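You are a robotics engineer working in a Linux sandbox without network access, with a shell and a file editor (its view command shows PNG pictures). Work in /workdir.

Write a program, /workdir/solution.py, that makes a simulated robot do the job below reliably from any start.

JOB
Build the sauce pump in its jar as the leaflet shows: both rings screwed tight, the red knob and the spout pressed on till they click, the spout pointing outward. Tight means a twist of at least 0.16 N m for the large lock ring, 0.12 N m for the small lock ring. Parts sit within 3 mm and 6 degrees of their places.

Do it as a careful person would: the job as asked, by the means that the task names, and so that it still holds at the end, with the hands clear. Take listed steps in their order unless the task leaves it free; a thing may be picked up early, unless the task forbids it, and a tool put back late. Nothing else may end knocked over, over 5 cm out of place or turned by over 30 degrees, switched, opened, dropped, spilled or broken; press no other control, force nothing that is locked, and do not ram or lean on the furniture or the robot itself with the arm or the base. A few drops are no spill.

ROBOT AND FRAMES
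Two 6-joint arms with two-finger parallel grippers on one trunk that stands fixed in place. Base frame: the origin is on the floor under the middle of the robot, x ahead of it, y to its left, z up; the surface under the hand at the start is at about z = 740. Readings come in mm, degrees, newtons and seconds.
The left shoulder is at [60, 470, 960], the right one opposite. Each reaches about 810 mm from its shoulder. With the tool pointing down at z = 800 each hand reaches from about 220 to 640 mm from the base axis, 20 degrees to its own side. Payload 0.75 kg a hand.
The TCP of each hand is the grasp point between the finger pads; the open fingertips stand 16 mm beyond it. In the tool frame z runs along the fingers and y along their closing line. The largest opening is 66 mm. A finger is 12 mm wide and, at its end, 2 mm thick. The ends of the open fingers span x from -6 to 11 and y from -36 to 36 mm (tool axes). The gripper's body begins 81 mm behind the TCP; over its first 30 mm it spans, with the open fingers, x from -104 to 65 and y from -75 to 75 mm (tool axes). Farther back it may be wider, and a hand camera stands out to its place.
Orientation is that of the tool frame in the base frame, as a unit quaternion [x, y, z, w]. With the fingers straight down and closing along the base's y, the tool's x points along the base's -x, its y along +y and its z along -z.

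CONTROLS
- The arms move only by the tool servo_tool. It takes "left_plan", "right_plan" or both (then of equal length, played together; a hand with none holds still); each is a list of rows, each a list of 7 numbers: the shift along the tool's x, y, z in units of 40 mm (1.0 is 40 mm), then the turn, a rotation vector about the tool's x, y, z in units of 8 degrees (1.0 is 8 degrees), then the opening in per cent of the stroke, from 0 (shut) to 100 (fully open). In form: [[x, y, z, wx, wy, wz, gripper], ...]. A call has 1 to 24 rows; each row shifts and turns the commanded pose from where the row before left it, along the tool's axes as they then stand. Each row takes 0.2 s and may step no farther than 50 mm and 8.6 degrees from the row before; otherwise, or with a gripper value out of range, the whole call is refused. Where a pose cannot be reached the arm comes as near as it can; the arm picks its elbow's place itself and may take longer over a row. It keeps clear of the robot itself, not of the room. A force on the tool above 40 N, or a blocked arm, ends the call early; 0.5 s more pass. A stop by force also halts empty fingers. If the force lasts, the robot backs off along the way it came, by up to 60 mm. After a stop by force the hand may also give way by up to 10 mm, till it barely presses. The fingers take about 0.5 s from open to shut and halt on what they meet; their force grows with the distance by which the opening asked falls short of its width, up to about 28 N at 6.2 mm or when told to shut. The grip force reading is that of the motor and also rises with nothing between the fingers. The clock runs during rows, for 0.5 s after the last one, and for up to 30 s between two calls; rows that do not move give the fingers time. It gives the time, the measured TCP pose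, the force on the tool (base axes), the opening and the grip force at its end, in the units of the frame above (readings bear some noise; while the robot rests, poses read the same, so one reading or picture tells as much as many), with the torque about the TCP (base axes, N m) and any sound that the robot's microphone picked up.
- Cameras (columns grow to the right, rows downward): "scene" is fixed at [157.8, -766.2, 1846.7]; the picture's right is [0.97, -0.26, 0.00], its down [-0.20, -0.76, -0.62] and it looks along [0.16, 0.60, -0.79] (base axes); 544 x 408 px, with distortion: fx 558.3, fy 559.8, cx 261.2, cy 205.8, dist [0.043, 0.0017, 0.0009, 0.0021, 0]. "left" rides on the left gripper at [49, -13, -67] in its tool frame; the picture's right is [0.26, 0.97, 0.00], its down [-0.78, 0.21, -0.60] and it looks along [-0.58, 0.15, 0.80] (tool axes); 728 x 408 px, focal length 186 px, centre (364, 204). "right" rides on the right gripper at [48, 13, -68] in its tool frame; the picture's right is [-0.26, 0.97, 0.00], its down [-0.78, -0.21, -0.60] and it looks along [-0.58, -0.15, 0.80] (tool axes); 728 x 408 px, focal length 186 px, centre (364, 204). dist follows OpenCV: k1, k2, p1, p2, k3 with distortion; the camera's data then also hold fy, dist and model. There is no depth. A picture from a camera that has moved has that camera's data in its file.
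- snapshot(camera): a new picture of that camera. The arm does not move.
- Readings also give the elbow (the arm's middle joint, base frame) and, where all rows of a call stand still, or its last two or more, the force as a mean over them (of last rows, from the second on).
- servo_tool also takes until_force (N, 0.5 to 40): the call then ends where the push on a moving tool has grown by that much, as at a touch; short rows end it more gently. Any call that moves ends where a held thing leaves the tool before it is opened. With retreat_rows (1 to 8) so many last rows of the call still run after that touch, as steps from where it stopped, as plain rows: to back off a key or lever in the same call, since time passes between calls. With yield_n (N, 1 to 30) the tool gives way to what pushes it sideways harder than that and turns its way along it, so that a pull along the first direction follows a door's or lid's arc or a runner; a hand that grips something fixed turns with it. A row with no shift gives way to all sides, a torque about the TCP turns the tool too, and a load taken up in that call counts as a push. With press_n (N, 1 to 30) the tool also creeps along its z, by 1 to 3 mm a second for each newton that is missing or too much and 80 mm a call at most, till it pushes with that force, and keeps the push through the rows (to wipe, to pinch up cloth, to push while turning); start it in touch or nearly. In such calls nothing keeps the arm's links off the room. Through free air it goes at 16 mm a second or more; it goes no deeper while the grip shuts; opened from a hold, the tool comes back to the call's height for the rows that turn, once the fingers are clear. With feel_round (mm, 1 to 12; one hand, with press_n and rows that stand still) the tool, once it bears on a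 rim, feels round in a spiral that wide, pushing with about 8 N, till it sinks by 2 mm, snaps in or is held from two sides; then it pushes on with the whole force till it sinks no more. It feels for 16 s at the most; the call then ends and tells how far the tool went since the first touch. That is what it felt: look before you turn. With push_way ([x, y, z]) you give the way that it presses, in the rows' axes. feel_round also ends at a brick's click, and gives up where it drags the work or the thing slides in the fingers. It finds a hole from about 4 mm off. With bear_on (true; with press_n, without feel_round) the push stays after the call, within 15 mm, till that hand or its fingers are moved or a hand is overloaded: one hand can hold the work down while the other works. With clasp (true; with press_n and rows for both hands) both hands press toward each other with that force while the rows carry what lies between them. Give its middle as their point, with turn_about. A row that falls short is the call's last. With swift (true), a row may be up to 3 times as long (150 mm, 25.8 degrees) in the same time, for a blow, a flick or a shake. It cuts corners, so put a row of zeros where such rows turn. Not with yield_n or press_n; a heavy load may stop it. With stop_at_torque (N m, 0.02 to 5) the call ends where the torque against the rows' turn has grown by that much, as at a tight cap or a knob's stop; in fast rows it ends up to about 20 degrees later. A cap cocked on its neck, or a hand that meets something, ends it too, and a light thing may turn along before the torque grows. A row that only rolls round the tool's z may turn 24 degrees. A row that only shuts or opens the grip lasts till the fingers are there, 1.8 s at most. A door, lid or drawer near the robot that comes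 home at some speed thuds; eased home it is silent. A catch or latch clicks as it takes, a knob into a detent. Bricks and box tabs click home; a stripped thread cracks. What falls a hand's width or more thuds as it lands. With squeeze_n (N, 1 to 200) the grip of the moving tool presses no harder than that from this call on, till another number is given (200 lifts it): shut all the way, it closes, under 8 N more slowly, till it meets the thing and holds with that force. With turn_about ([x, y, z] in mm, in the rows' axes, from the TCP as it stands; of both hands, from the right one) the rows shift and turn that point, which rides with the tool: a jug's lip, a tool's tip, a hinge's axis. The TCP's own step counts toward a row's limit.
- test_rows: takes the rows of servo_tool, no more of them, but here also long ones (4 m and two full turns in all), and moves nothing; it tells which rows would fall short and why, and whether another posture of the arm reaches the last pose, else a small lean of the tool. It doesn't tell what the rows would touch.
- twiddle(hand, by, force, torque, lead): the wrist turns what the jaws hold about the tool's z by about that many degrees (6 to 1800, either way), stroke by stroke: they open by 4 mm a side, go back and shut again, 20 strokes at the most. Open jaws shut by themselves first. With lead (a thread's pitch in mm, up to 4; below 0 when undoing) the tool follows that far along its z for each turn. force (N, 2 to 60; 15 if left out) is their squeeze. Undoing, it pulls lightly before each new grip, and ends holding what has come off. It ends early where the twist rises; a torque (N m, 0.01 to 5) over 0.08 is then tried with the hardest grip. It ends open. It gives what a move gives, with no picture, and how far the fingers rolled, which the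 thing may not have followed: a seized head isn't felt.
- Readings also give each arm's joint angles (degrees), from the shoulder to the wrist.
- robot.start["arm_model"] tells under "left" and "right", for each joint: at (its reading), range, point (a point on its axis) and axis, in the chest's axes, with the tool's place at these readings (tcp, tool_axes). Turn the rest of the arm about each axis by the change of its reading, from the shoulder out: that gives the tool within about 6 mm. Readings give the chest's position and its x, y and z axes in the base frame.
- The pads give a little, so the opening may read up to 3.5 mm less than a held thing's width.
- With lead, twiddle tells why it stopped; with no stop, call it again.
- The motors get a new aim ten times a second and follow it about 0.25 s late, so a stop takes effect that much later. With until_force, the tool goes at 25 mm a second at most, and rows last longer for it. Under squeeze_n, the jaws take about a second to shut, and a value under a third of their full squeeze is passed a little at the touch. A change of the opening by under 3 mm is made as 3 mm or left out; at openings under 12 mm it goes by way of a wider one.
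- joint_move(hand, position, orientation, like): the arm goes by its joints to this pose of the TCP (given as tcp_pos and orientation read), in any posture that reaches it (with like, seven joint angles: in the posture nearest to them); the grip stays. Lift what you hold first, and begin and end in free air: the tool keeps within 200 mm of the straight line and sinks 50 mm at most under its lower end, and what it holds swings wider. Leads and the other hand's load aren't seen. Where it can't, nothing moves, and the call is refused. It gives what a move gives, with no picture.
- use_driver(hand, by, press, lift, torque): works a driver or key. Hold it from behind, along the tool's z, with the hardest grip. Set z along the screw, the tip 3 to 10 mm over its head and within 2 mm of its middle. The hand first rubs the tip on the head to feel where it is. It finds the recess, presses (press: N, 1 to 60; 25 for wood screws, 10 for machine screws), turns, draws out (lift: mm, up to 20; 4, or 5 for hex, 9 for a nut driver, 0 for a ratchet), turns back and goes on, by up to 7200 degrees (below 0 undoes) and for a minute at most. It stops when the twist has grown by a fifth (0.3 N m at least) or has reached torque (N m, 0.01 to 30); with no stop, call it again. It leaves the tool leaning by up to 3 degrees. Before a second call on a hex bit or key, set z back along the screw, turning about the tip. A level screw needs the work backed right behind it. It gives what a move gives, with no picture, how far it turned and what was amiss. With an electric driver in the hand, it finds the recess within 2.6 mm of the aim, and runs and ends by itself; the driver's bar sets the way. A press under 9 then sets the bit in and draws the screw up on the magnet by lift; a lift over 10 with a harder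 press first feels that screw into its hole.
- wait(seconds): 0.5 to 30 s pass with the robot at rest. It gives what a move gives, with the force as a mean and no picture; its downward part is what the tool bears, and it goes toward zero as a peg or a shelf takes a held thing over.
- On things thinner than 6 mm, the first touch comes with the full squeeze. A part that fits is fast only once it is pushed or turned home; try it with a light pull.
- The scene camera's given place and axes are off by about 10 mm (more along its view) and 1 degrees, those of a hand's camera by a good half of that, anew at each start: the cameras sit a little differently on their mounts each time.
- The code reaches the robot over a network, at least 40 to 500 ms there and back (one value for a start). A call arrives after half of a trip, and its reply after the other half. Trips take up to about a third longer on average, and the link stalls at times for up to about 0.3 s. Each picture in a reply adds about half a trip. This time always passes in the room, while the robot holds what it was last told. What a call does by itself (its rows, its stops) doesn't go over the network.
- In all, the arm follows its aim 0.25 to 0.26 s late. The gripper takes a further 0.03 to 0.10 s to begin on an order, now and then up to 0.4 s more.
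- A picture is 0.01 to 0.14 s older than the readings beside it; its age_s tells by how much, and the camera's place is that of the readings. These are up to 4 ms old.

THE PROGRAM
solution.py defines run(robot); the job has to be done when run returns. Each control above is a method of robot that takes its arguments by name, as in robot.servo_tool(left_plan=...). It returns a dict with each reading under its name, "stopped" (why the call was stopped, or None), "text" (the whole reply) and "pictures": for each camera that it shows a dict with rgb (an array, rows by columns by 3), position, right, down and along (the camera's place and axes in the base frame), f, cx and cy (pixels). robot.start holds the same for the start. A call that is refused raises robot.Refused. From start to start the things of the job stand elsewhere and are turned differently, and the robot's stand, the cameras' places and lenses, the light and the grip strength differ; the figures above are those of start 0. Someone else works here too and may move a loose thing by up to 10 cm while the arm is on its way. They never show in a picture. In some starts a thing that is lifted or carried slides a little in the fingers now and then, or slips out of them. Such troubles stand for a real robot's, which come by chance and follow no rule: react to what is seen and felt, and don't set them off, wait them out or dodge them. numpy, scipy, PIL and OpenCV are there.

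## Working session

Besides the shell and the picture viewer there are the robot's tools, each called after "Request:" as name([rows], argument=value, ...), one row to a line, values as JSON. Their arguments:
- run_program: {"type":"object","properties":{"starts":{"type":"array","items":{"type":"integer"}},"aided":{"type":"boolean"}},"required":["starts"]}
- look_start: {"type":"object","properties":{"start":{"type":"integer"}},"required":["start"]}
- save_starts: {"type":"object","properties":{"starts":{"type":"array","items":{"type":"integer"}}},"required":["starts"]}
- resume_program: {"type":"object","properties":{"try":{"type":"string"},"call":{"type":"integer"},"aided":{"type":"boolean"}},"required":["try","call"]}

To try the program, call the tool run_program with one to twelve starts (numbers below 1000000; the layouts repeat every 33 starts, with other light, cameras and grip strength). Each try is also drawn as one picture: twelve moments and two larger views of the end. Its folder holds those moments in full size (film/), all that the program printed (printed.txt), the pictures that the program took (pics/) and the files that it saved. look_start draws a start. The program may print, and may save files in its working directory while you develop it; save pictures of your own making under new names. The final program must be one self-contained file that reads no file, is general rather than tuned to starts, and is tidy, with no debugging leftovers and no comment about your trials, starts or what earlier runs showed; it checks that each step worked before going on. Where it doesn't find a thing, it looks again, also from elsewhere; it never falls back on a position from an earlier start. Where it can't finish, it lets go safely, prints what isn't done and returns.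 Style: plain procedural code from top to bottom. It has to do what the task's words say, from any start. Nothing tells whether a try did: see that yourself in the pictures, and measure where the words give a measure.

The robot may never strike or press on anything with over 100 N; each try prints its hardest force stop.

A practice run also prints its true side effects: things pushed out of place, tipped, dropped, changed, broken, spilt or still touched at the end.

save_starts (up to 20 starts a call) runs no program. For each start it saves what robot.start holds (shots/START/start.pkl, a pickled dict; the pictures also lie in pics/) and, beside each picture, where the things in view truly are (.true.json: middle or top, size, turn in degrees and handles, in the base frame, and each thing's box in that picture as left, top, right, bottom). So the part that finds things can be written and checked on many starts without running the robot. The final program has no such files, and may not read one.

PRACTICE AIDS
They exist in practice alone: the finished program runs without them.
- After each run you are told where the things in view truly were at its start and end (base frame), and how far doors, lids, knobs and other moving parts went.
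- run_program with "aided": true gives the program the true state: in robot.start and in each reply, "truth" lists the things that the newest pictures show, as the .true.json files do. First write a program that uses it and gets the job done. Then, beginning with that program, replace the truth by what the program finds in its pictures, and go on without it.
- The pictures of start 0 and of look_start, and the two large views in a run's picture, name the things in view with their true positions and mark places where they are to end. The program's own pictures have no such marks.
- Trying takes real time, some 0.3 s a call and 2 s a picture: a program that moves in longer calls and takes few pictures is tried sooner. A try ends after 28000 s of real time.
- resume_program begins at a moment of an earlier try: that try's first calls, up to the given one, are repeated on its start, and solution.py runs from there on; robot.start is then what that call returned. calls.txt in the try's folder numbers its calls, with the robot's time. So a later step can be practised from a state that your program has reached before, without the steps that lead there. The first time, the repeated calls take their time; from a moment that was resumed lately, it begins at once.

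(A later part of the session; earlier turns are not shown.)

```bash
cd /workdir; cat src/d_move.py src/e_plan.py
```

```text
# ---------------------------------------------------------------- moving

# Friction holds each joint back by about this much, whichever way it turns.
PLAY = np.radians([0.1, 0.68, 0.34, 0.14, 0.15, 0.14])
# The joints sag by this much more for each 100 mm that the wrist is farther out.
SAG = np.radians([0, -0.3, 0.26, 0, -0.15, 0])
STIFFNESS = np.array([72e3, 255e3, 280e3, 48e3, 75e3, 20e3])


def start_arms(robot):
    state["robot"] = robot
    for hand in HANDS:
        pose = read_pose(robot.start, hand)
        mount = inverse(pose) @ camera_pose(robot.start["pictures"][hand])
        shoulder = np.add(robot.start["arm_model"][hand]["point"][1], robot.start["chest position"])
        arms[hand].update({"shoulder": shoulder, "base": np.zeros(3), "offsets": np.zeros(6), "mount": mount,
                           "given mount": mount, "command": pose, "opening": STROKE, "way": np.zeros(6),
                           "lag": np.radians([0, -0.8, -0.3, 0, 0, 0]), "unsure": True, "load": None, "grip": None})
    take_readings(robot.start)
    state["view"] = view_of("left", robot.start["pictures"]["left"])


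def take_readings(reply):
    for hand in HANDS:
        arm = arms[hand]
        arm["joints"] = joints_for(hand, read_pose(reply, hand))
        arm["width"] = reply[hand + "_grip_width"]
        arm["force"] = np.array(reply[hand + "_wrist_force"])
        if arm["load"]:
            places[arm["load"]] = true_pose(hand) @ arm["grip"]
    state["reply"] = reply
    return reply


def forget_command(hand):
    """After a stop, or a call that steers by itself, the command lies only about at the measured pose."""
    arms[hand].update(command=forward(hand, arms[hand]["joints"] + arms[hand]["lag"] / 2), unsure=True)


def renew_command(hand):
    """Rows are steps from the commanded pose; where that is not known exactly, a move by the joints sets it."""
    arm = arms[hand]
    if arm["unsure"]:
        pose = forward(hand, arm["joints"] + arm["lag"])
        with suppress(state["robot"].Refused):
            reply = state["robot"].joint_move(hand=hand, position=pose[:3, 3].tolist(), like=state["reply"][hand + "_joint angles"],
                                              orientation=Rotation.from_matrix(pose[:3, :3]).as_quat().tolist())
            arm.update(command=pose, unsure=bool(take_readings(reply)["stopped"]))


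def rows_through(hand, poses):
    rows, last = [], arms[hand]["command"]
    for pose in poses:
        step = inverse(last) @ pose
        spin = Rotation.from_matrix(step[:3, :3]).as_rotvec()
        widest = 23 if abs(step[:3, 3]).max() < 1e-6 and abs(spin[:2]).max() < 1e-6 else 8.3
        count = int(max(np.linalg.norm(step[:3, 3]) / 48, np.degrees(np.linalg.norm(spin)) / widest)) + 1
        for k in range(count):
            shift = Rotation.from_rotvec(-spin * k / count).apply(step[:3, 3] / count)
            rows.append([*(shift / 40).round(8).tolist(), *(np.degrees(spin) / 8 / count).round(8).tolist(),
                         float(100 * arms[hand]["opening"] / STROKE)])
        last = pose
    return rows


def send(commands, **options):
    """Plays commanded poses, {hand: [pose, ...]}; returns why the robot stopped, or None."""
    rows = {hand: rows_through(hand, poses) for hand, poses in commands.items()}
    length = max(map(len, rows.values()))
    for own in rows.values():
        own += [[0.0] * 6 + own[-1][6:]] * (length - len(own))
    for first in range(0, length, 24):
        plans = {hand + "_plan": own[first:first + 24] for hand, own in rows.items()}
        reply = take_readings(state["robot"].servo_tool(**plans, **options))
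        if reply["stopped"] or "out of reach" in reply["text"]:
            for hand in commands:
                forget_command(hand)
            return reply["stopped"] or "out of reach"
    for hand, poses in commands.items():
        arms[hand]["command"] = poses[-1]
    return None


def joints_along(hand, start, goal, stride):
    """Joint readings on the straight way from one true pose to another; the wrist rolls within its range."""
    first, last = readings_for(hand, start), readings_for(hand, goal)
    swing = np.degrees(np.arccos(np.clip(start[:3, 2] @ goal[:3, 2], -1, 1)))
    twist = np.degrees(abs(wrap(last[0] - first[0]) - last[5] + first[5]))
    count = int(max(np.linalg.norm(goal[:3, 3] - start[:3, 3]) / stride, np.hypot(swing, twist) / 7.5)) + 1
    path = []
    for share in np.arange(1, count + 1) / count:
        blend = start + share * (goal - start)
        joints = readings_for(hand, make_pose(blend[:3, 3], np.outer(unit(blend[:3, 2]), UP)))
        joints[5] = first[5] + share * (last[5] - first[5])
        path.append(joints)
    return path


def commands_along(hand, goals, stride, force):
    """Commanded poses that lead each joint by its sag, its friction and its share of the force to be exerted."""
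    arm, commands = arms[hand], []
    before, start = arm["joints"], true_pose(hand)
    for goal in goals:
        for joints in joints_along(hand, start, goal, stride):
            moving = abs(joints - before) > np.radians([0.03, 0.04, 0.05, 0.1, 0.1, 0.2])
            arm["way"] = np.where(moving, np.sign(joints - before), arm["way"])
            before = np.where(moving, joints, before)
            work = np.array([apply(forward(hand, joints + step), PAD) @ force for step in [np.zeros(6), *(1e-4 * np.eye(6))]])
            strain = (work[1:] - work[0]) / 1e-4 / STIFFNESS
            arm["way"] = np.where((abs(strain) > PLAY / 2) & ~(moving & any(force[:2])), np.sign(strain), arm["way"])
            out = UPPER_ARM * np.sin(joints[1] + ELBOW_OFFSET) + FOREARM * np.sin(joints[1] + joints[2])
            led = joints + arm["lag"] + SAG * (out - 450) / 100 + arm["way"] * PLAY + strain
            led[2] = max(led[2], ELBOW_OFFSET + 0.12)
            commands.append(forward(hand, led))
        start = goal
    return commands


def move_both(goals, stride=40.0, force=None, **options):
    """Moves the hands through true poses, {hand: [pose, ...]}, in touch with a force or in free air, where it learns their sag."""
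    commands = {hand: commands_along(hand, poses, stride, 0 * UP if force is None else force) for hand, poses in goals.items()}
    stopped = send({hand: poses + poses[-1:] for hand, poses in commands.items()}, **options)
    if force is None and not stopped:
        for hand, poses in goals.items():
            miss = np.clip(readings_for(hand, poses[-1]) - arms[hand]["joints"], -0.02, 0.02)
            arms[hand]["lag"] = np.clip(arms[hand]["lag"] + 0.7 * miss, -0.035, 0.035)
    return stopped


def move(hand, *goals, **options):
    return move_both({hand: goals}, **options)


def aim_at(hand, goal, tip):
    """The goal or, where the tool already stands almost so, its present pose moved to bring the tip there."""
    pose = true_pose(hand)
    if Rotation.from_matrix(pose[:3, :3].T @ goal[:3, :3]).magnitude() > np.radians(0.8):
        return goal
    return shifted(pose, apply(goal, tip) - apply(pose, tip))


def settle(hand, goal, tip=PAD, within=0.7, heights=()):
    """Comes down by way of the heights over the goal, till a point of the tool rests where the goal has it."""
    for height in (*heights, 0):
        move(hand, aim_at(hand, shifted(goal, height * UP), tip), stride=12)
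    for _ in range(4):
        miss = apply(goal, tip) - apply(true_pose(hand), tip)
        if np.hypot(*miss[:2]) < within and abs(miss[2]) < 1.6 or move(hand, aim_at(hand, goal, tip), stride=12):
            break
    log('      settled', _, apply(true_pose(hand), tip) - apply(goal, tip))  #dev


def set_opening(hand, opening, rows=1, **options):
    arms[hand]["opening"] = float(np.clip(opening, 0, STROKE))
    send({hand: [arms[hand]["command"]] * rows}, **options)
    return arms[hand]["width"]


def roll(hand, angle, step, **options):
    """Rolls the hand about its own axis, by so many degrees a row."""
    angles = np.linspace(0, np.radians(angle), int(np.ceil(abs(angle) / step)) + 1)[1:]
    return send({hand: [arms[hand]["command"] @ upright(0, 0, 0, part) for part in angles]}, **options)


def view_of(hand, picture):
    rotation = camera_pose(picture)[:3, :3] @ arms[hand]["given mount"][:3, :3].T
    joints = joints_for(hand, make_pose(state["reply"][hand + "_tcp_pos"], rotation))
    return place_view({"hand": hand, "rgb": np.asarray(picture["rgb"]), "f": picture["f"], "joints": joints,
                       "centre": np.array([picture["cx"], picture["cy"]]) - 0.5, "width": arms[hand]["width"],
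                       "things": {name: (pose, SHAPES[name]["solids"]) for name, pose in places.items()}})


def look(hand):
    return view_of(hand, state["robot"].snapshot(camera=hand)["pictures"][hand])


# Hand poses of a look round: x, y to the hand's own side, height, heading toward the middle, lean, roll.
FIRST_SURVEY = [(300, 110, 230, 0, 0, 0), (380, 110, 210, 10, 35, 0), (450, 150, 200, 70, 10, 0), (450, 230, 200, -10, 20, 0),
                (440, 330, 230, 50, 30, 0), (490, 440, 200, 10, 25, 0), (330, 430, 210, -20, 10, 0),
                (290, 290, 220, 20, 30, 0), (380, 220, 240, -60, 10, 0)]
SECOND_SURVEY = [(330, 120, 195, 40, 10, 100), (510, 90, 200, 40, 35, 120), (550, 250, 200, 25, 25, 120),
                 (540, 400, 200, 10, 15, 120), (380, 400, 195, 0, 0, 100), (300, 260, 195, 20, 0, 60)]


def survey(stations):
    """Both hands pass the stations on their own sides, half a round apart, and take pictures."""
    views = []
    for hand in HANDS:
        renew_command(hand)
    for k in range(len(stations)):
        goals = {}
        for hand, side, ahead in (("left", 1, len(stations) // 2), ("right", -1, 0)):
            x, y, height, heading, lean, spin = stations[(k + ahead) % len(stations)]
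            goals[hand] = [make_pose([x, side * y, state["table"] + height], pointing(-side * heading, lean, side * spin))]
        move_both(goals)
        views += [look(hand) for hand in HANDS]
    return views
# ---------------------------------------------------------------- keeping clear

@cache
def skin(name):
    """Points all over a part."""
    points = []
    for piece in SHAPES[name]["bulk"]:
        low, high = piece["rings"]
        rings = [low + share * (high - low) for share in np.linspace(0, 1, int(np.linalg.norm(high - low, axis=1).max() / 14) + 2)]
        rings += [high.mean(0) + share * (high - high.mean(0)) for share in (0.25, 0.6)]
        points += [along(np.vstack([ring, ring[:1]]), 5)[:, :3] for ring in rings]
    return np.vstack(points)


def obstacles(*without):
    held = [arms[hand]["load"] for hand in HANDS]
    return np.vstack([state["clutter"], *(apply(pose, skin(name)) for name, pose in places.items()
                                          if name not in without and name not in held)])


def depth_in(points, solids):
    """About how deep each point lies in the convex solids; below 0 outside."""
    return np.max([-(points @ piece["planes"][:, :3].T + piece["planes"][:, 3]).max(-1) for piece in solids], 0)


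def gap(points, solids):
    """About how far the nearest of the points is from the convex solids."""
    corners = np.vstack([ring for piece in solids for ring in piece["rings"]])
    points = points[((points > corners.min(0) - 40) & (points < corners.max(0) + 40)).all(1)]
    return -depth_in(points, solids).max(initial=-40)


def room(hand, pose, width, points):
    """The gap between the points and the hand at this pose; its bulky parts count as nearer than they are."""
    local = apply(inverse(pose), points[(abs(points - pose[:3, 3]) < 270).all(1)])
    floor = apply(pose, np.vstack([piece["rings"][1] for piece in PALM]))[:, 2].min() - state["table"]
    wrist, elbow = pose[:3, 3] - HAND * pose[:3, 2], elbow_of(hand, joints_for(hand, pose))
    high = points[points[:, 2] > min(wrist[2], elbow[2]) - 90] - wrist
    share = np.clip(high @ (elbow - wrist) / FOREARM ** 2, 0, 1)
    forearm = np.linalg.norm(high - share[:, None] * (elbow - wrist), axis=1).min(initial=100) - 45
    return min(gap(local, finger_solids(round(width))), min(gap(local, PALM), floor + 4, forearm) - 7)


def pose_cost(hand, pose, rise, width, points):
    """How awkward it is to come down to this pose from above; endless where it cannot be done."""
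    margin = min(reach_margin(hand, shifted(pose, height * UP)) for height in (0, rise))
    if margin < 1.5:
        return np.inf
    free = min(room(hand, shifted(pose, height * UP), width, points) for height in (0, 30))
    bend, spin = np.degrees(readings_for(hand, pose)[4:])
    return np.inf if free < 1 or bend < 13 else 20 / (margin + 2) + 20 / (free + 1) + (spin / 143) ** 2 + (19 / bend) ** 4


def raised(hand, pose, height):
    """The pose lifted to the height, drawn in and straightened as far as the arm needs it."""
    pose = shifted(pose, max(height - pose[2, 3], 0) * UP)
    inward = unit((arms[hand]["shoulder"] - pose[:3, 3]) * [1, 1, 0])
    lean = Rotation.align_vectors(-UP, pose[:3, 2])[0].as_rotvec()
    for pull in range(0, 300, 15):
        for share in (0, 0.35, 0.7, 1):
            trial = make_pose(pose[:3, 3] + pull * inward, Rotation.from_rotvec(share * lean).as_matrix() @ pose[:3, :3])
            if reach_margin(hand, trial) > 1.4:
                return trial
    return pose


def route_room(hand, poses, points):
    """The least gap of the hand and its load on the way through the poses; near both ends less will do."""
    arm = arms[hand]
    path = [true_pose(hand, joints) for start, goal in zip(poses, poses[1:]) for joints in joints_along(hand, start, goal, 25)]
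    least = 40
    for pose in path:
        free = room(hand, pose, arm["width"], points)
        if arm["load"]:
            load, shape = pose @ arm["grip"], SHAPES[arm["load"]]
            free = min(free, gap(apply(inverse(load), points), shape["bulk"]), apply(load, shape["corners"])[:, 2].min() - state["table"])
        from_end = min(np.linalg.norm(pose[:3, 3] - end[:3, 3]) for end in (poses[0], poses[-1]))
        least = min(least, free + max(0, 22 - from_end / 3), 40 if reach_margin(hand, pose) > -1 else -20)
    return least


def home_pose(hand):
    return make_pose([300, arms[hand]["shoulder"][1] * 0.85, state["table"] + 260], pointing(0))


def route(hand, goal):
    """The lowest way to the goal that passes well over everything."""
    start, points = true_pose(hand), obstacles()
    low = min(start[2, 3], goal[2, 3])
    ways = [[raised(hand, start, low + rise), raised(hand, goal, low + rise)] for rise in (0, 40, 80, 130, 180, 240, 300)]
    ways = [[]] + ways + [[first, raised(hand, home_pose(hand), first[2, 3]), last] for first, last in ways]
    best = (-np.inf, [])
    for way in ways:
        best = max(best, (route_room(hand, [start, *way, goal], points), way), key=lambda found: found[0])
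        if best[0] > 20:
            break
    if best[0] < 2:
        raise RuntimeError("no clear way for the %s hand" % hand)
    return [pose for pose in best[1] if min(abs(pose - end).max() for end in (start, goal)) > 0.01] + [goal]


def go(hand, goal):
    renew_command(hand)
    stopped = move(hand, *route(hand, goal), stride=25.0 if arms[hand]["load"] else 40.0)
    if stopped and stopped != "out of reach":
        raise RuntimeError("the %s hand was stopped: %s" % (hand, stopped))


def make_way(hand):
    """Takes the other hand to its own side."""
    other = HANDS[hand == "left"]
    if abs(true_pose(other)[1, 3]) < 330:
        go(other, home_pose(other))


# ---------------------------------------------------------------- choosing grasps

# How each part is taken: at which points, its width there, the height of what lies under the fingertips,
# and the headings of the hand, all in the part's own frame.
ANY, LEANS = range(0, 360, 15), (0, 12, 24, 33, 41, 48, -15, -30, -42)
GRIPS = {
    "body": ([(LARGE_TUBE, 0, 118)], 36, 14, ANY),
    "large ball": ([(0, 0, 9)], 19, 0, ANY),
    "small ball": ([(0, 0, 7.5)], 14, 0, ANY),
    "spring": ([(0, 0, 34)], 27, 0, ANY),
    "rod": ([(0, 0, 88)], 10, 10, ANY),
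    "lid": ([(x, 0, 17.5) for x in (0, -15, 15)], 50, 9, (0, 180)),
    "bush": ([(0, 0, 18.5)], 17, 10.7, ANY),
    "large ring": ([(0, 0, 15)], 47, 0, ANY),
    "small ring": ([(0, 0, 9)], 33, 0, ANY),
    "first collar": ([(0, 0, 7.5)], 24, 0, ANY),
    "second collar": ([(0, 0, 7.5)], 24, 0, ANY),
    "spout": ([(0, 0, 24)], 23, 0, (90, 270, 75, 105, 255, 285)),
    "knob": ([(0, 0, 9.5)], 40, 0, ANY),
}
WEIGHTS = {"body": 0.44, "large ring": 0.22, "lid": 0.17}
HOVER = 22.0


def grasp_at(point, rotation):
    return make_pose(point - rotation @ PAD, rotation)


def grasps(name, place):
    """Poses of the hand in the part's frame, each with the part's width there."""
    points, width, floor, headings = GRIPS[name]
    if name != "spout":
        return [(grasp_at([x, y, max(z, floor + 6.5 + 0.07 * abs(lean))], pointing(heading, lean)), width)
                for x, y, z in points for heading in headings for lean in LEANS]
    found = []
    for frame, across in ((make_pose(points[0]), width), (make_pose([28, 0, 60], turn(1, np.pi / 2)), 12)):
        for rotation in [pointing(heading, lean) for heading in headings for lean in range(-140, 141, 8)]:
            grasp = frame @ grasp_at(0 * UP, rotation)
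            sunk = state["table"] + 0.5 - apply(place @ grasp, np.vstack([f["rings"][1] for f in finger_solids(across + 12)]))[:, 2].min()
            if sunk < 3.5:
                found.append((shifted(grasp, max(sunk, 0) * place[2, :3]), across))
    return found


def turns_of(pose, angles=ANY):
    return [shifted(upright(0, 0, 0, angle) @ make_pose([0, 0, 0], pose[:3, :3]), pose[:3, 3]) for angle in np.radians(angles)]


def lean_of(tool):
    return 180 - tilt_of(tool)


def hover_rise(name, place, grasp):
    """How far over the grasp the fingertips are clear of the part."""
    return apply(place, SHAPES[name]["corners"])[:, 2].max() - apply(place @ grasp, PAD)[2] + HOVER + 6


def slant_cost(tool):
    return np.inf if abs(tool[2, 1]) > 0.3 else (lean_of(tool) / 32) ** 2 + 8 * abs(tool[2, 1])


def weight_cost(hand, tool, name):
    """Far out, the shoulder cannot lift the arm together with a heavy part."""
    points = np.array([elbow_of(hand, joints_for(hand, tool)), tool[:3, 3] - HAND * tool[:3, 2], tool[:3, 3]])
    moment = np.linalg.norm((points - arms[hand]["shoulder"])[:, :2], axis=1) @ [0.77, 0.7, 0.28 + WEIGHTS.get(name, 0.05)]
    return np.inf if moment > 1015 else (moment / 965) ** 40


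def plan(name, place, goals, rise):
    """The least awkward way to take a part from its place and bring it down by the rise to one of the goals, or None."""
    around = obstacles(name)
    scene = np.vstack([around, apply(place, skin(name))])
    known, best = {}, {"cost": np.inf}
    for grasp, width in sorted(grasps(name, place), key=lambda found: slant_cost(place @ found[0])):
        for hand in HANDS if lean_of(place @ grasp) < 55 and slant_cost(place @ grasp) < best["cost"] else []:
            taking = slant_cost(place @ grasp) + weight_cost(hand, place @ grasp, name)
            taking += pose_cost(hand, place @ grasp, hover_rise(name, place, grasp), width + 12, scene)
            for goal in goals:
                key, tool = (hand, ((goal @ grasp).round(1) + 0.0).tobytes()), goal @ grasp
                if taking + slant_cost(tool) < best["cost"]:
                    if key not in known:
                        known[key] = slant_cost(tool) + weight_cost(hand, tool, name) + pose_cost(hand, tool, rise + HOVER, width + 9, around)
                    if taking + known[key] < best["cost"]:
                        best = {"cost": taking + known[key], "hand": hand, "grasp": grasp, "width": width, "goal": goal}
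    return best if "hand" in best else None
```

```bash
cd /workdir; cat src/f_find.py src/g_hand.py
```

```text
# ---------------------------------------------------------------- finding things

MAT, RED, YELLOW, BLUE, DARK, METAL = np.eye(6, dtype=np.float32)
BENCH = (200, 780), (-520, 620)
CELL = 2.0


def ramp(values, zero, one):
    return np.clip((values - zero) / (one - zero), 0, 1)


def colours(view):
    """For each pixel, how much it looks like mat, red, yellow, blue, black and bare metal."""
    if "colours" not in view:
        tone = tones(view)
        green = (tone[..., 1] > 0.06) & (tone[..., 2] > 0.06) & (finger_mask(view) > 0) & (tone[..., 0] > 4.2)
        state["mat tone"] = np.median(tone[green], 0) if green.sum() > 2000 else state["mat tone"]
        bright, over_red, over_blue = (tone - state["mat tone"]).transpose(2, 0, 1)
        red = ramp(over_red, -0.5, -0.7) * ramp(over_blue + 0.5 * over_red, 0.05, -0.15)
        yellow = ramp(over_blue, 0.07, 0.24) * ramp(over_red, -0.1, -0.25) * (1 - red)
        blue = ramp(over_blue, -0.3, -0.45)
        plain = (1 - red) * (1 - yellow) * (1 - blue) * ramp(over_red, -0.5, -0.4)
        grey = np.maximum(ramp(over_red, -0.07, -0.16), ramp(bright, 0.25, 0.45))
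        dark = plain * ramp(bright, -0.25, -0.5) * np.maximum(grey, ramp(bright, -0.6, -0.9))
        metal = plain * grey * ramp(bright, -0.25, 0)
        mat = plain * (1 - grey) * ramp(bright, -0.9, -0.6)
        view["colours"] = (255 * np.dstack([mat, red, yellow, blue, dark, metal])).astype(np.uint8)
    return view["colours"]


def colours_at(view, points):
    """What the view shows at a grid of points, and how much that counts."""
    pixels, rays = project(view, points), view["pose"][:3, 3] - points
    seen = cv2.remap(finger_mask(view), pixels.astype(np.float32), None, cv2.INTER_NEAREST)
    weight = seen * (300 * rays[..., 2].clip(0) / (rays ** 2).sum(-1)) ** 4
    return sample(colours(view), pixels) / np.float32(255), weight.astype(np.float32).clip(0, 2)


def make_scan(views, xs, ys, cell=CELL):
    grid = np.dstack(np.meshgrid(np.arange(*xs, cell), np.arange(*ys, cell), [state["table"]], indexing="ij"))
    return {"views": views, "grid": grid, "layers": {}}


def layer(scan, height):
    """The mean colours that the views show on a level plane; no colour where none sees it."""
    if height not in scan["layers"]:
        total, weights = 0, 1e-3
        for view in scan["views"]:
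            found, weight = colours_at(view, scan["grid"] + height * UP)
            total, weights = total + found * weight[..., None], weights + weight
        scan["layers"][height] = total / weights[..., None]
    return scan["layers"][height]


def beside(line, distance):
    points = along(np.array(line, float), 5)
    return np.vstack([points[:, :3] + side * distance * np.cross(points[:, 3:], [0, 1, 0]) for side in (1, -1)])


# How each part looks: groups of points on and round it, each with the colours expected there.
COLLAR_SIGNS = [(circle(9, 10), YELLOW), (circle(17, 8), 1 - YELLOW), (circle(2, 10), 1 - 0.6 * YELLOW)]
SIGNS = {
    "lid": [(outline(67, 42, 12, 9), DARK), (outline(77, 52, 16, 6), 1 - DARK), (outline(53, 21, 10, 22), DARK)],
    "jar": [(outline(76, 51, 17, 10), DARK), (outline(86, 61, 22, 3), 1 - DARK), (outline(55, 30, 25, 12), DARK + METAL)],
    "body": [(circle(16.4, TUBE_TOP, LARGE_TUBE), METAL), (circle(9, TUBE_TOP, LARGE_TUBE), DARK),
             (circle(10.2, TUBE_TOP, SMALL_TUBE), METAL), (circle(4, TUBE_TOP, SMALL_TUBE), DARK), (outline(48, 17, 11, 14), METAL)],
    "drying block": [(outline(75, 20, 3, 20), BLUE), (outline(88, 33, 8, 14), 1 - BLUE)],
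    "knob": [(circle(17, 17), RED), (circle(6, 21), RED), (circle(26, 14), 1 - RED)],
    "rod": [(circle(11, 10), RED), (circle(19, 7), 1 - RED), (circle(1.5, 115), 0.3 + 0.7 * METAL)],
    "bush": [(circle(13, 10), BLUE), (circle(24, 8), 1 - BLUE)],
    "first collar": COLLAR_SIGNS,
    "second collar": COLLAR_SIGNS,
    "spout": [(beside(SPOUT_BEND[:4], 1), METAL), (beside(SPOUT_BEND[3:], 1), METAL), (beside(SPOUT_BEND, 13), 1 - METAL),
              (beside([(0, 0, 19), (0, 0, 28)], 5), 1 - MAT - 0.7 * METAL), (beside([(0, 0, 2), (0, 0, 12)], 2), METAL)],
    "large ring": [(circle(14, 28), METAL), (circle(20, 28), METAL), (circle(4, 28), DARK + MAT), (circle(29, 28), 1 - METAL)],
    "small ring": [(circle(14.5, 15), METAL), (circle(7, 15), DARK + MAT), (circle(21, 15), 1 - METAL)],
    "spring": [(circle(12, 44), METAL), (circle(9, 30), METAL), (circle(9, 12), METAL), (circle(21, 44), 1 - METAL),
               (circle(24, 6), 1 - METAL)],
    "large ball": [(circle(2, 15), METAL), (circle(6, 14), METAL), (circle(14, 14), 1 - METAL)],
    "small ball": [(circle(2.5, 11), METAL), (circle(9.5, 11), 1 - METAL), (circle(14, 11), 1 - METAL)],
}


def rests(name):
    """The ways in which a part may lie on the bench, about the bench's origin."""
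    if name == "spout":
        lying = [make_pose([0, 0, 16], turn(0, np.radians(tilt))) for tilt in (101, -101)]
        lying += [make_pose([0, 0, 6], turn(0, np.radians(tilt)) @ turn(1, 0.5)) for tilt in (25, 50, -25, -50)]
        return [upright(0, 0, 0, yaw) @ pose for pose in lying for yaw in np.radians(range(0, 360, 6))]
    if "ball" in name:
        return [upright(0, 0, height) for height in (0, 9, 18)]
    yaws = [0] if name in ROUND else range(0, 360 if name == "body" else 180, 4)
    return [upright(0, 0, 0, yaw) for yaw in np.radians(yaws)]


def likeness(scan, name, rest):
    """How well the part's signs match at each cell of the scan."""
    score, (rows, columns) = 1, scan["grid"].shape[:2]
    for points, colour in SIGNS[name]:
        total, points = np.zeros((rows, columns), np.float32), points[:: 1 + len(points) // 24]
        for x, y, z in np.round(apply(rest, points) / [CELL, CELL, 3]).astype(int):
            key = max(z, 0), colour.tobytes()
            if key not in scan:
                found = layer(scan, 3 * key[0])
                scan[key] = np.pad(found @ colour + max(colour[0], 0.2) * (1 - found.sum(2)).clip(0), 70, "edge")
            total += scan[key][70 + x:, 70 + y:][:rows, :columns]
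        score = score * total / len(points)
    return score ** (2 / len(SIGNS[name]))


def candidates(scan, name, count):
    """The best distinct places for a part by its colours, as (score, pose)."""
    poses, best, which = rests(name), 0, 0
    for k, rest in enumerate(poses):
        score = likeness(scan, name, rest)
        best, which = np.maximum(best, score), np.where(score > best, k, which)
    if name in GRIPS and name != "lid":
        best = best * ramp(ndimage.grey_closing(ndimage.uniform_filter(layer(scan, 3) @ MAT, 10), int(130 / CELL)), 0.3, 0.6)
    found, best = [], best / (1 + (scan["grid"][..., 1] / 620) ** 8)
    for _ in range(count):
        cell = np.unravel_index(best.argmax(), best.shape)
        found.append((best[cell], shifted(poses[which[cell]], scan["grid"][cell])))
        best = best * (np.linalg.norm(scan["grid"] - scan["grid"][cell], axis=2) > 20)
    return found


def match(name, pose, views):
    """How well the views show the part's colours at this pose."""
    score = 1
    for points, colour in SIGNS[name]:
        found = [colours_at(view, apply(pose, points)[None]) for view in views]
        score *= (sum((shown @ colour * weight).sum() for shown, weight in found) + 0.007) / (sum(f[1].sum() for f in found) + 0.01)
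    return score ** (2 / len(SIGNS[name]))


def best_views(views, point, count):
    return sorted(views, key=lambda view: -colours_at(view, point[None, None])[1].item())[:count]


def middle_of(name, pose=None):
    return apply(places[name] if pose is None else pose, SHAPES[name]["middle"])


def resting_spread(name, shift):
    """How far a part that lies about may be from where it is thought to be."""
    if name == "spout":
        return [shift, shift, shift] + [shift / 40] * 3
    return [shift, shift, 2.0 if "ball" in name else 1.0, 0, 0, 0 if name in ROUND else shift / 100]


def overlaps(name, pose):
    """Whether the part would lie inside one that is known."""
    core = (apply(pose, skin(name)) + middle_of(name, pose)) / 2
    return any(gap(apply(inverse(place), core), SHAPES[other]["bulk"]) < 0 for other, place in places.items() if other != name)


def locate(name, scan):
    """The likeliest place of a part by its colours and its edges, as (score, pose)."""
    found = [(score, pose) for score, pose in candidates(scan, name, 12) if not overlaps(name, pose)][:6]
    if name == "lid":
        found += [(score, pose @ upright(0, 0, 0, np.pi)) for score, pose in found]
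    best = (0.0, np.eye(4))
    for score, pose in found:
        if score > 0.55 * found[0][0]:
            views = best_views(scan["views"], middle_of(name, pose), 7)
            correction, share, _ = fit_edges(SHAPES[name], [pose] * len(views), views, resting_spread(name, 3), [name], 8)
            DBG.append((name, score, share, pose @ correction))  #dev
            best = max(best, (score * share, pose @ correction), key=lambda item: item[0])
    return best


def find_parts(views):
    """Notes the places of the things that show clearly; returns guesses for the others."""
    scan, guesses = make_scan(views, *BENCH), {}
    for name in SIGNS:
        score, pose = locate(name, scan)
        if score < 0.16:
            guesses[name] = pose
            continue
        places[name] = pose
        for view in views:
            view["things"][name] = pose, SHAPES[name]["solids"]
    return guesses


def find_clutter(views):
    """Maps the mat, and the other things on it as points: space is free where pictures show mat through it."""
    known = [(pose, SHAPES[name]["bulk"]) for name, pose in places.items()]
    views = [{**view, "clear": finger_mask(view) * mask_of(view, known)} for view in views]
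    scan = make_scan(views, (140, 900), (-640, 720), 4)
    grid = scan["grid"]
    labels, _ = ndimage.label(ndimage.binary_opening(layer(scan, 2) @ MAT > 0.6, iterations=2))
    state["mat"] = ConvexHull(grid[labels == np.bincount(labels[labels > 0]).argmax()][:, :2]).equations
    standing, points = mat_margin(grid) > 8, []
    for height in range(3, 270, 12):
        found = [colours_at(view, grid + height * UP) for view in views]
        free = sum(((colour @ MAT > 0.7) - 0.2) * (weight > 0.002) for colour, weight in found)
        if height == 3:
            standing = ndimage.binary_opening(standing & (free < -0.5))
            labels, count = ndimage.label(standing)
            # Thin uprights escape the carving, so each large foot counts as bearing a post.
            feet = [grid[labels == k + 1] for k in range(count)]
            points += [foot.mean(0) + circle(6, z)[::4] for foot in feet if len(foot) > 70 for z in range(0, 160, 10)]
        # Of a tall thing only the foot is sure to be as near as it looks.
        standing &= (free <= 0) & (np.roll(standing, 1, 0) | (height < 90))
        points.append(grid[standing & ~ndimage.binary_erosion(standing)] + height * UP)
    state["clutter"] = np.vstack(points)


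def mat_margin(points):
    """How far inside the mat's edge the points are."""
    return -(points[..., :2] @ state["mat"][:, :2].T + state["mat"][:, 2]).max(-1)
DBG = []  #dev
# ---------------------------------------------------------------- checking by sight

def refit(name, views, spread, search=14):
    """Corrects the place of a part from pictures; returns the share of its edges that were found."""
    correction, share, count = fit_edges(SHAPES[name], [places[name]] * len(views), views, spread, [name], search)
    places[name] = places[name] @ correction
    log('   refit', name, ps(places[name]), 'moved', correction[:3, 3], 'share %.2f n %d' % (share, count))  #dev
    return share


def refit_load(hand, view, search=14):
    """Corrects how the load sits between the fingers."""
    arm, name = arms[hand], arms[hand]["load"]
    frame = inverse(arm["grip"]) @ make_pose(PAD)
    correction, share, count = fit_edges(SHAPES[name], [view["tool"] @ arm["grip"]], [view], [2.5, 0.7, 2, 0.015, 0.05, 0.02],
                                         [name], search, frame)
    c = inverse(frame) @ correction @ frame  #dev
    log('   in hand', name, c[:3, 3], np.degrees(Rotation.from_matrix(c[:3, :3]).as_rotvec()), 'share %.2f n %d' % (share, count))  #dev
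    arm["grip"] = arm["grip"] @ correction
    places[name] = true_pose(hand) @ arm["grip"]
    view["things"][name] = places[name], SHAPES[name]["solids"]


def distance_from(name, pose):
    corners = SHAPES[name]["corners"]
    return np.linalg.norm(apply(places[name], corners) - apply(pose, corners), axis=1).max()


def sighted(hand, name):
    """Looks at a part; returns how far it was from its known place, endless if it is not seen near there."""
    before, views = places[name], [look(hand)]
    share, colour = refit(name, views, resting_spread(name, 4)), match(name, places[name], views)
    log('   sighted', name, 'share %.2f colour %.2f' % (share, colour)); say_truth(name)  #dev
    if share < (0.2 if colour > 0.55 else 0.38):
        places[name] = before
        return np.inf
    return distance_from(name, before)


def nearest_hand(point):
    return min(HANDS, key=lambda hand: np.linalg.norm(point - arms[hand]["shoulder"]))


def view_from(hand, point, height, heading, lean):
    """Takes a picture from over the point, or from as near to that as there is room."""
    points = obstacles()
    for more in range(0, 130, 20):
        pose = raised(hand, make_pose([*point[:2], state["table"]], pointing(heading, lean)), state["table"] + height + more)
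        if room(hand, pose, STROKE, points) > 25:
            break
    arms[hand]["opening"] = STROKE
    go(hand, pose)
    return look(hand)


def search(name, last):
    """Finds a thing that is not where it was thought to be: close to that point at first, then all over the bench."""
    hand = nearest_hand(last)
    outward = unit((last - arms[hand]["shoulder"]) * [1, 1, 0])
    heading = np.degrees(np.arctan2(outward[1], outward[0]))
    TAG[0] = 'search ' + name; log('SEARCH', name, last)  #dev
    make_way(hand)
    views = [view_from(hand, last - back * outward + aside * np.cross(UP, outward), 165, heading + swing, 15)
             for back, aside, swing in ((110, 0, 0), (50, 70, -35), (50, -70, 35), (0, 0, 0))]
    score, pose = locate(name, make_scan(views, last[0] + [-140, 140], last[1] + [-140, 140]))
    log('   found', score, ps(pose)); say_truth(name)  #dev
    if score < 0.17:
        for hand, side in zip(HANDS, (1, -1)):
            make_way(hand)
            views += [view_from(hand, [x, side * y], height, -side * heading, lean) for x, y, height, heading, lean, _ in FIRST_SURVEY]
        score, pose = locate(name, make_scan(views, *BENCH))
        log('   found', score, ps(pose)); say_truth(name)  #dev
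    if score < 0.1:
        raise RuntimeError("the %s is not to be seen" % name)
    places[name] = pose


# ---------------------------------------------------------------- taking and setting down

def reach_for(hand, name, grasp, opening):
    """Brings the open fingers round a part; False if it has moved and the grasp has to be chosen anew."""
    rise, planned = hover_rise(name, places[name], grasp), places[name]
    make_way(hand)
    arms[hand]["opening"] = STROKE
    go(hand, shifted(planned @ grasp, rise * UP))
    for k in range(4):
        moved = sighted(hand, name)
        if moved == np.inf:
            search(name, middle_of(name))
        if distance_from(name, planned) > 14:
            return False
        if moved == np.inf:
            make_way(hand)
            go(hand, shifted(places[name] @ grasp, rise * UP))
        if moved == np.inf or k and moved < 2.5:
            arms[hand]["opening"] = min(opening, STROKE)
            settle(hand, places[name] @ grasp, within=1.2, heights=(rise - 18, 5))
            return True
        move(hand, shifted(places[name] @ grasp, (rise - 8) * UP), stride=12)
    return False


def back_off(hand, height):
    """Draws the open fingers back along themselves, then up."""
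    pose = true_pose(hand) @ make_pose([0, 0, -min(height, 45 if lean_of(true_pose(hand)) > 45 else 0)])
    move(hand, pose, raised(hand, pose, true_pose(hand)[2, 3] + height), stride=15)
    renew_command(hand)


def holds(hand):
    arm = arms[hand]
    if not -4.5 < arm["width"] - arm["span"] < 3:
        raise RuntimeError("the %s is not in the fingers" % arm["load"])


def grip(hand, name, grasp, width):
    set_opening(hand, 0, squeeze_n=200)
    held = inverse(true_pose(hand)) @ places[name]
    arms[hand].update(load=name, span=width, grip=shifted(held, [0, -apply(held @ grasp, PAD)[1], 0]))
    log('   width', arms[hand]["width"], state["reply"][hand + "_finger_force"])  #dev
    holds(hand)


def pick(name, way):
    hand = way["hand"]
    TAG[0] = 'pick ' + name; log('PICK', name, hand, 'cost %.1f' % way["cost"], ps(places[name] @ way["grasp"]))  #dev
    if not reach_for(hand, name, way["grasp"], way["width"] + 12):
        return False
    grip(hand, name, way["grasp"], way["width"])
    move(hand, shifted(true_pose(hand), 26 * UP), stride=12)
    holds(hand)
    refit_load(hand, look(hand))
    return True


def tool_for(hand, pose):
    return pose @ inverse(arms[hand]["grip"])


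def let_go(hand):
    name, arms[hand]["load"] = arms[hand]["load"], None
    set_opening(hand, arms[hand]["width"] + 11, rows=2)
    back_off(hand, max(apply(places[name], SHAPES[name]["corners"])[:, 2].max() - true_pose(hand)[2, 3], 0) + 40)


def set_down(hand, goal):
    name = arms[hand]["load"]
    TAG[0] = 'park ' + name; log('PARK', name, ps(goal))  #dev
    go(hand, tool_for(hand, shifted(goal, 24 * UP)))
    holds(hand)
    refit_load(hand, look(hand))
    for height in (13, 5):
        move(hand, tool_for(hand, shifted(goal, height * UP)), stride=10)
    move(hand, tool_for(hand, shifted(goal, -UP)), stride=5, force=-UP)
    log('   set', ps(places[name]), arms[hand]["force"])  #dev
    let_go(hand)
    places[name] = make_pose([*places[name][:2, 3], goal[2, 3]], goal[:3, :3])
    sighted(hand, name)


def shoulder_distances(points):
    return np.array([np.linalg.norm((points - arms[hand]["shoulder"])[..., :2], axis=-1) for hand in HANDS])


def loose_neighbours(name, within):
    others = [other for other in GRIPS if other in places and other != name and other not in built]
    gaps = {other: gap(apply(inverse(places[name]), apply(places[other], skin(other))), SHAPES[name]["bulk"]) for other in others}
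    return sorted((other for other in others if gaps[other] < within), key=gaps.get)


def uppermost(name):
    """The part itself or, if one lies on it, that one."""
    return next((other for other in loose_neighbours(name, 2) if other in ROUND and places[other][2, 3] > places[name][2, 3] + 5), name)


def free_spots(name, keep_out, between):
    """Lists of resting poses for the part on the open mat, the best spot first; if asked, between both hands."""
    spots = make_scan([], (240, 620), (-480, 480), 15)["grid"].reshape(-1, 3)
    rest = min(rests(name), key=lambda pose: np.linalg.norm(pose[2, :3] - places[name][2, :3]) + abs(pose[2, 3] - 16 * (name == "spout")))
    points = np.vstack([obstacles(name), keep_out])
    tall = points[points[:, 2] > state["table"] + 70]
    free, roomy = (cKDTree(cloud[:, :2]).query(spots[:, :2])[0] for cloud in (points, tall))
    free -= np.ptp(apply(rest, SHAPES[name]["corners"])[:, :2], axis=0).min() / 2
    reach = shoulder_distances(spots).max(0) if between else shoulder_distances(spots).min(0)
    cost = 40 / free.clip(1, 60) + 250 / roomy.clip(1, 130) + (reach / 560) ** 8 + (260 / reach) ** 6
    cost += np.linalg.norm(spots - places[name][:3, 3], axis=1) / 250 + 12 / mat_margin(spots).clip(1, 60)
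    cost[(free < 13) | (reach > 700) | (mat_margin(spots) < 15)] = np.inf
    flat = points[points[:, 2] < state["table"] + 140] * [1, 1, 0] + (state["table"] + 8) * UP
    while cost.min() < np.inf:
        spot = spots[cost.argmin()]
        poses = [shifted(pose, spot - middle_of(name, pose) * [1, 1, 0]) for pose in turns_of(rest)]
        poses = [pose for pose in poses if name in ROUND or gap(apply(inverse(pose), flat), SHAPES[name]["bulk"]) > 12]
        poses = [pose for pose in poses if mat_margin(apply(pose, SHAPES[name]["corners"])).min() > 4]
        cost[np.linalg.norm(spots - spot, axis=1) < (45 if poses else 20)] = np.inf
        if poses:
            yield poses


def park(name, keep_out=np.zeros((0, 3)), between=False, onward=None):
    """Moves a part to a free spot, from which it can go on to the goals if any are given; False if there is no way to."""
    for _ in range(4):
        way = None
        for poses in islice(free_spots(name, keep_out, between), 12):
            if onward and name in ROUND:
                poses = poses if plan(name, poses[0], *onward) else []
            elif onward and plan(name, places[name], poses, 4):
                poses = [pose for pose in poses if plan(name, pose, *onward)]
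            way = poses and plan(name, places[name], poses, 4)
            if way:
                break
        if not way:
            return False
        if pick(name, way):
            set_down(way["hand"], way["goal"])
            return True
    return False
```

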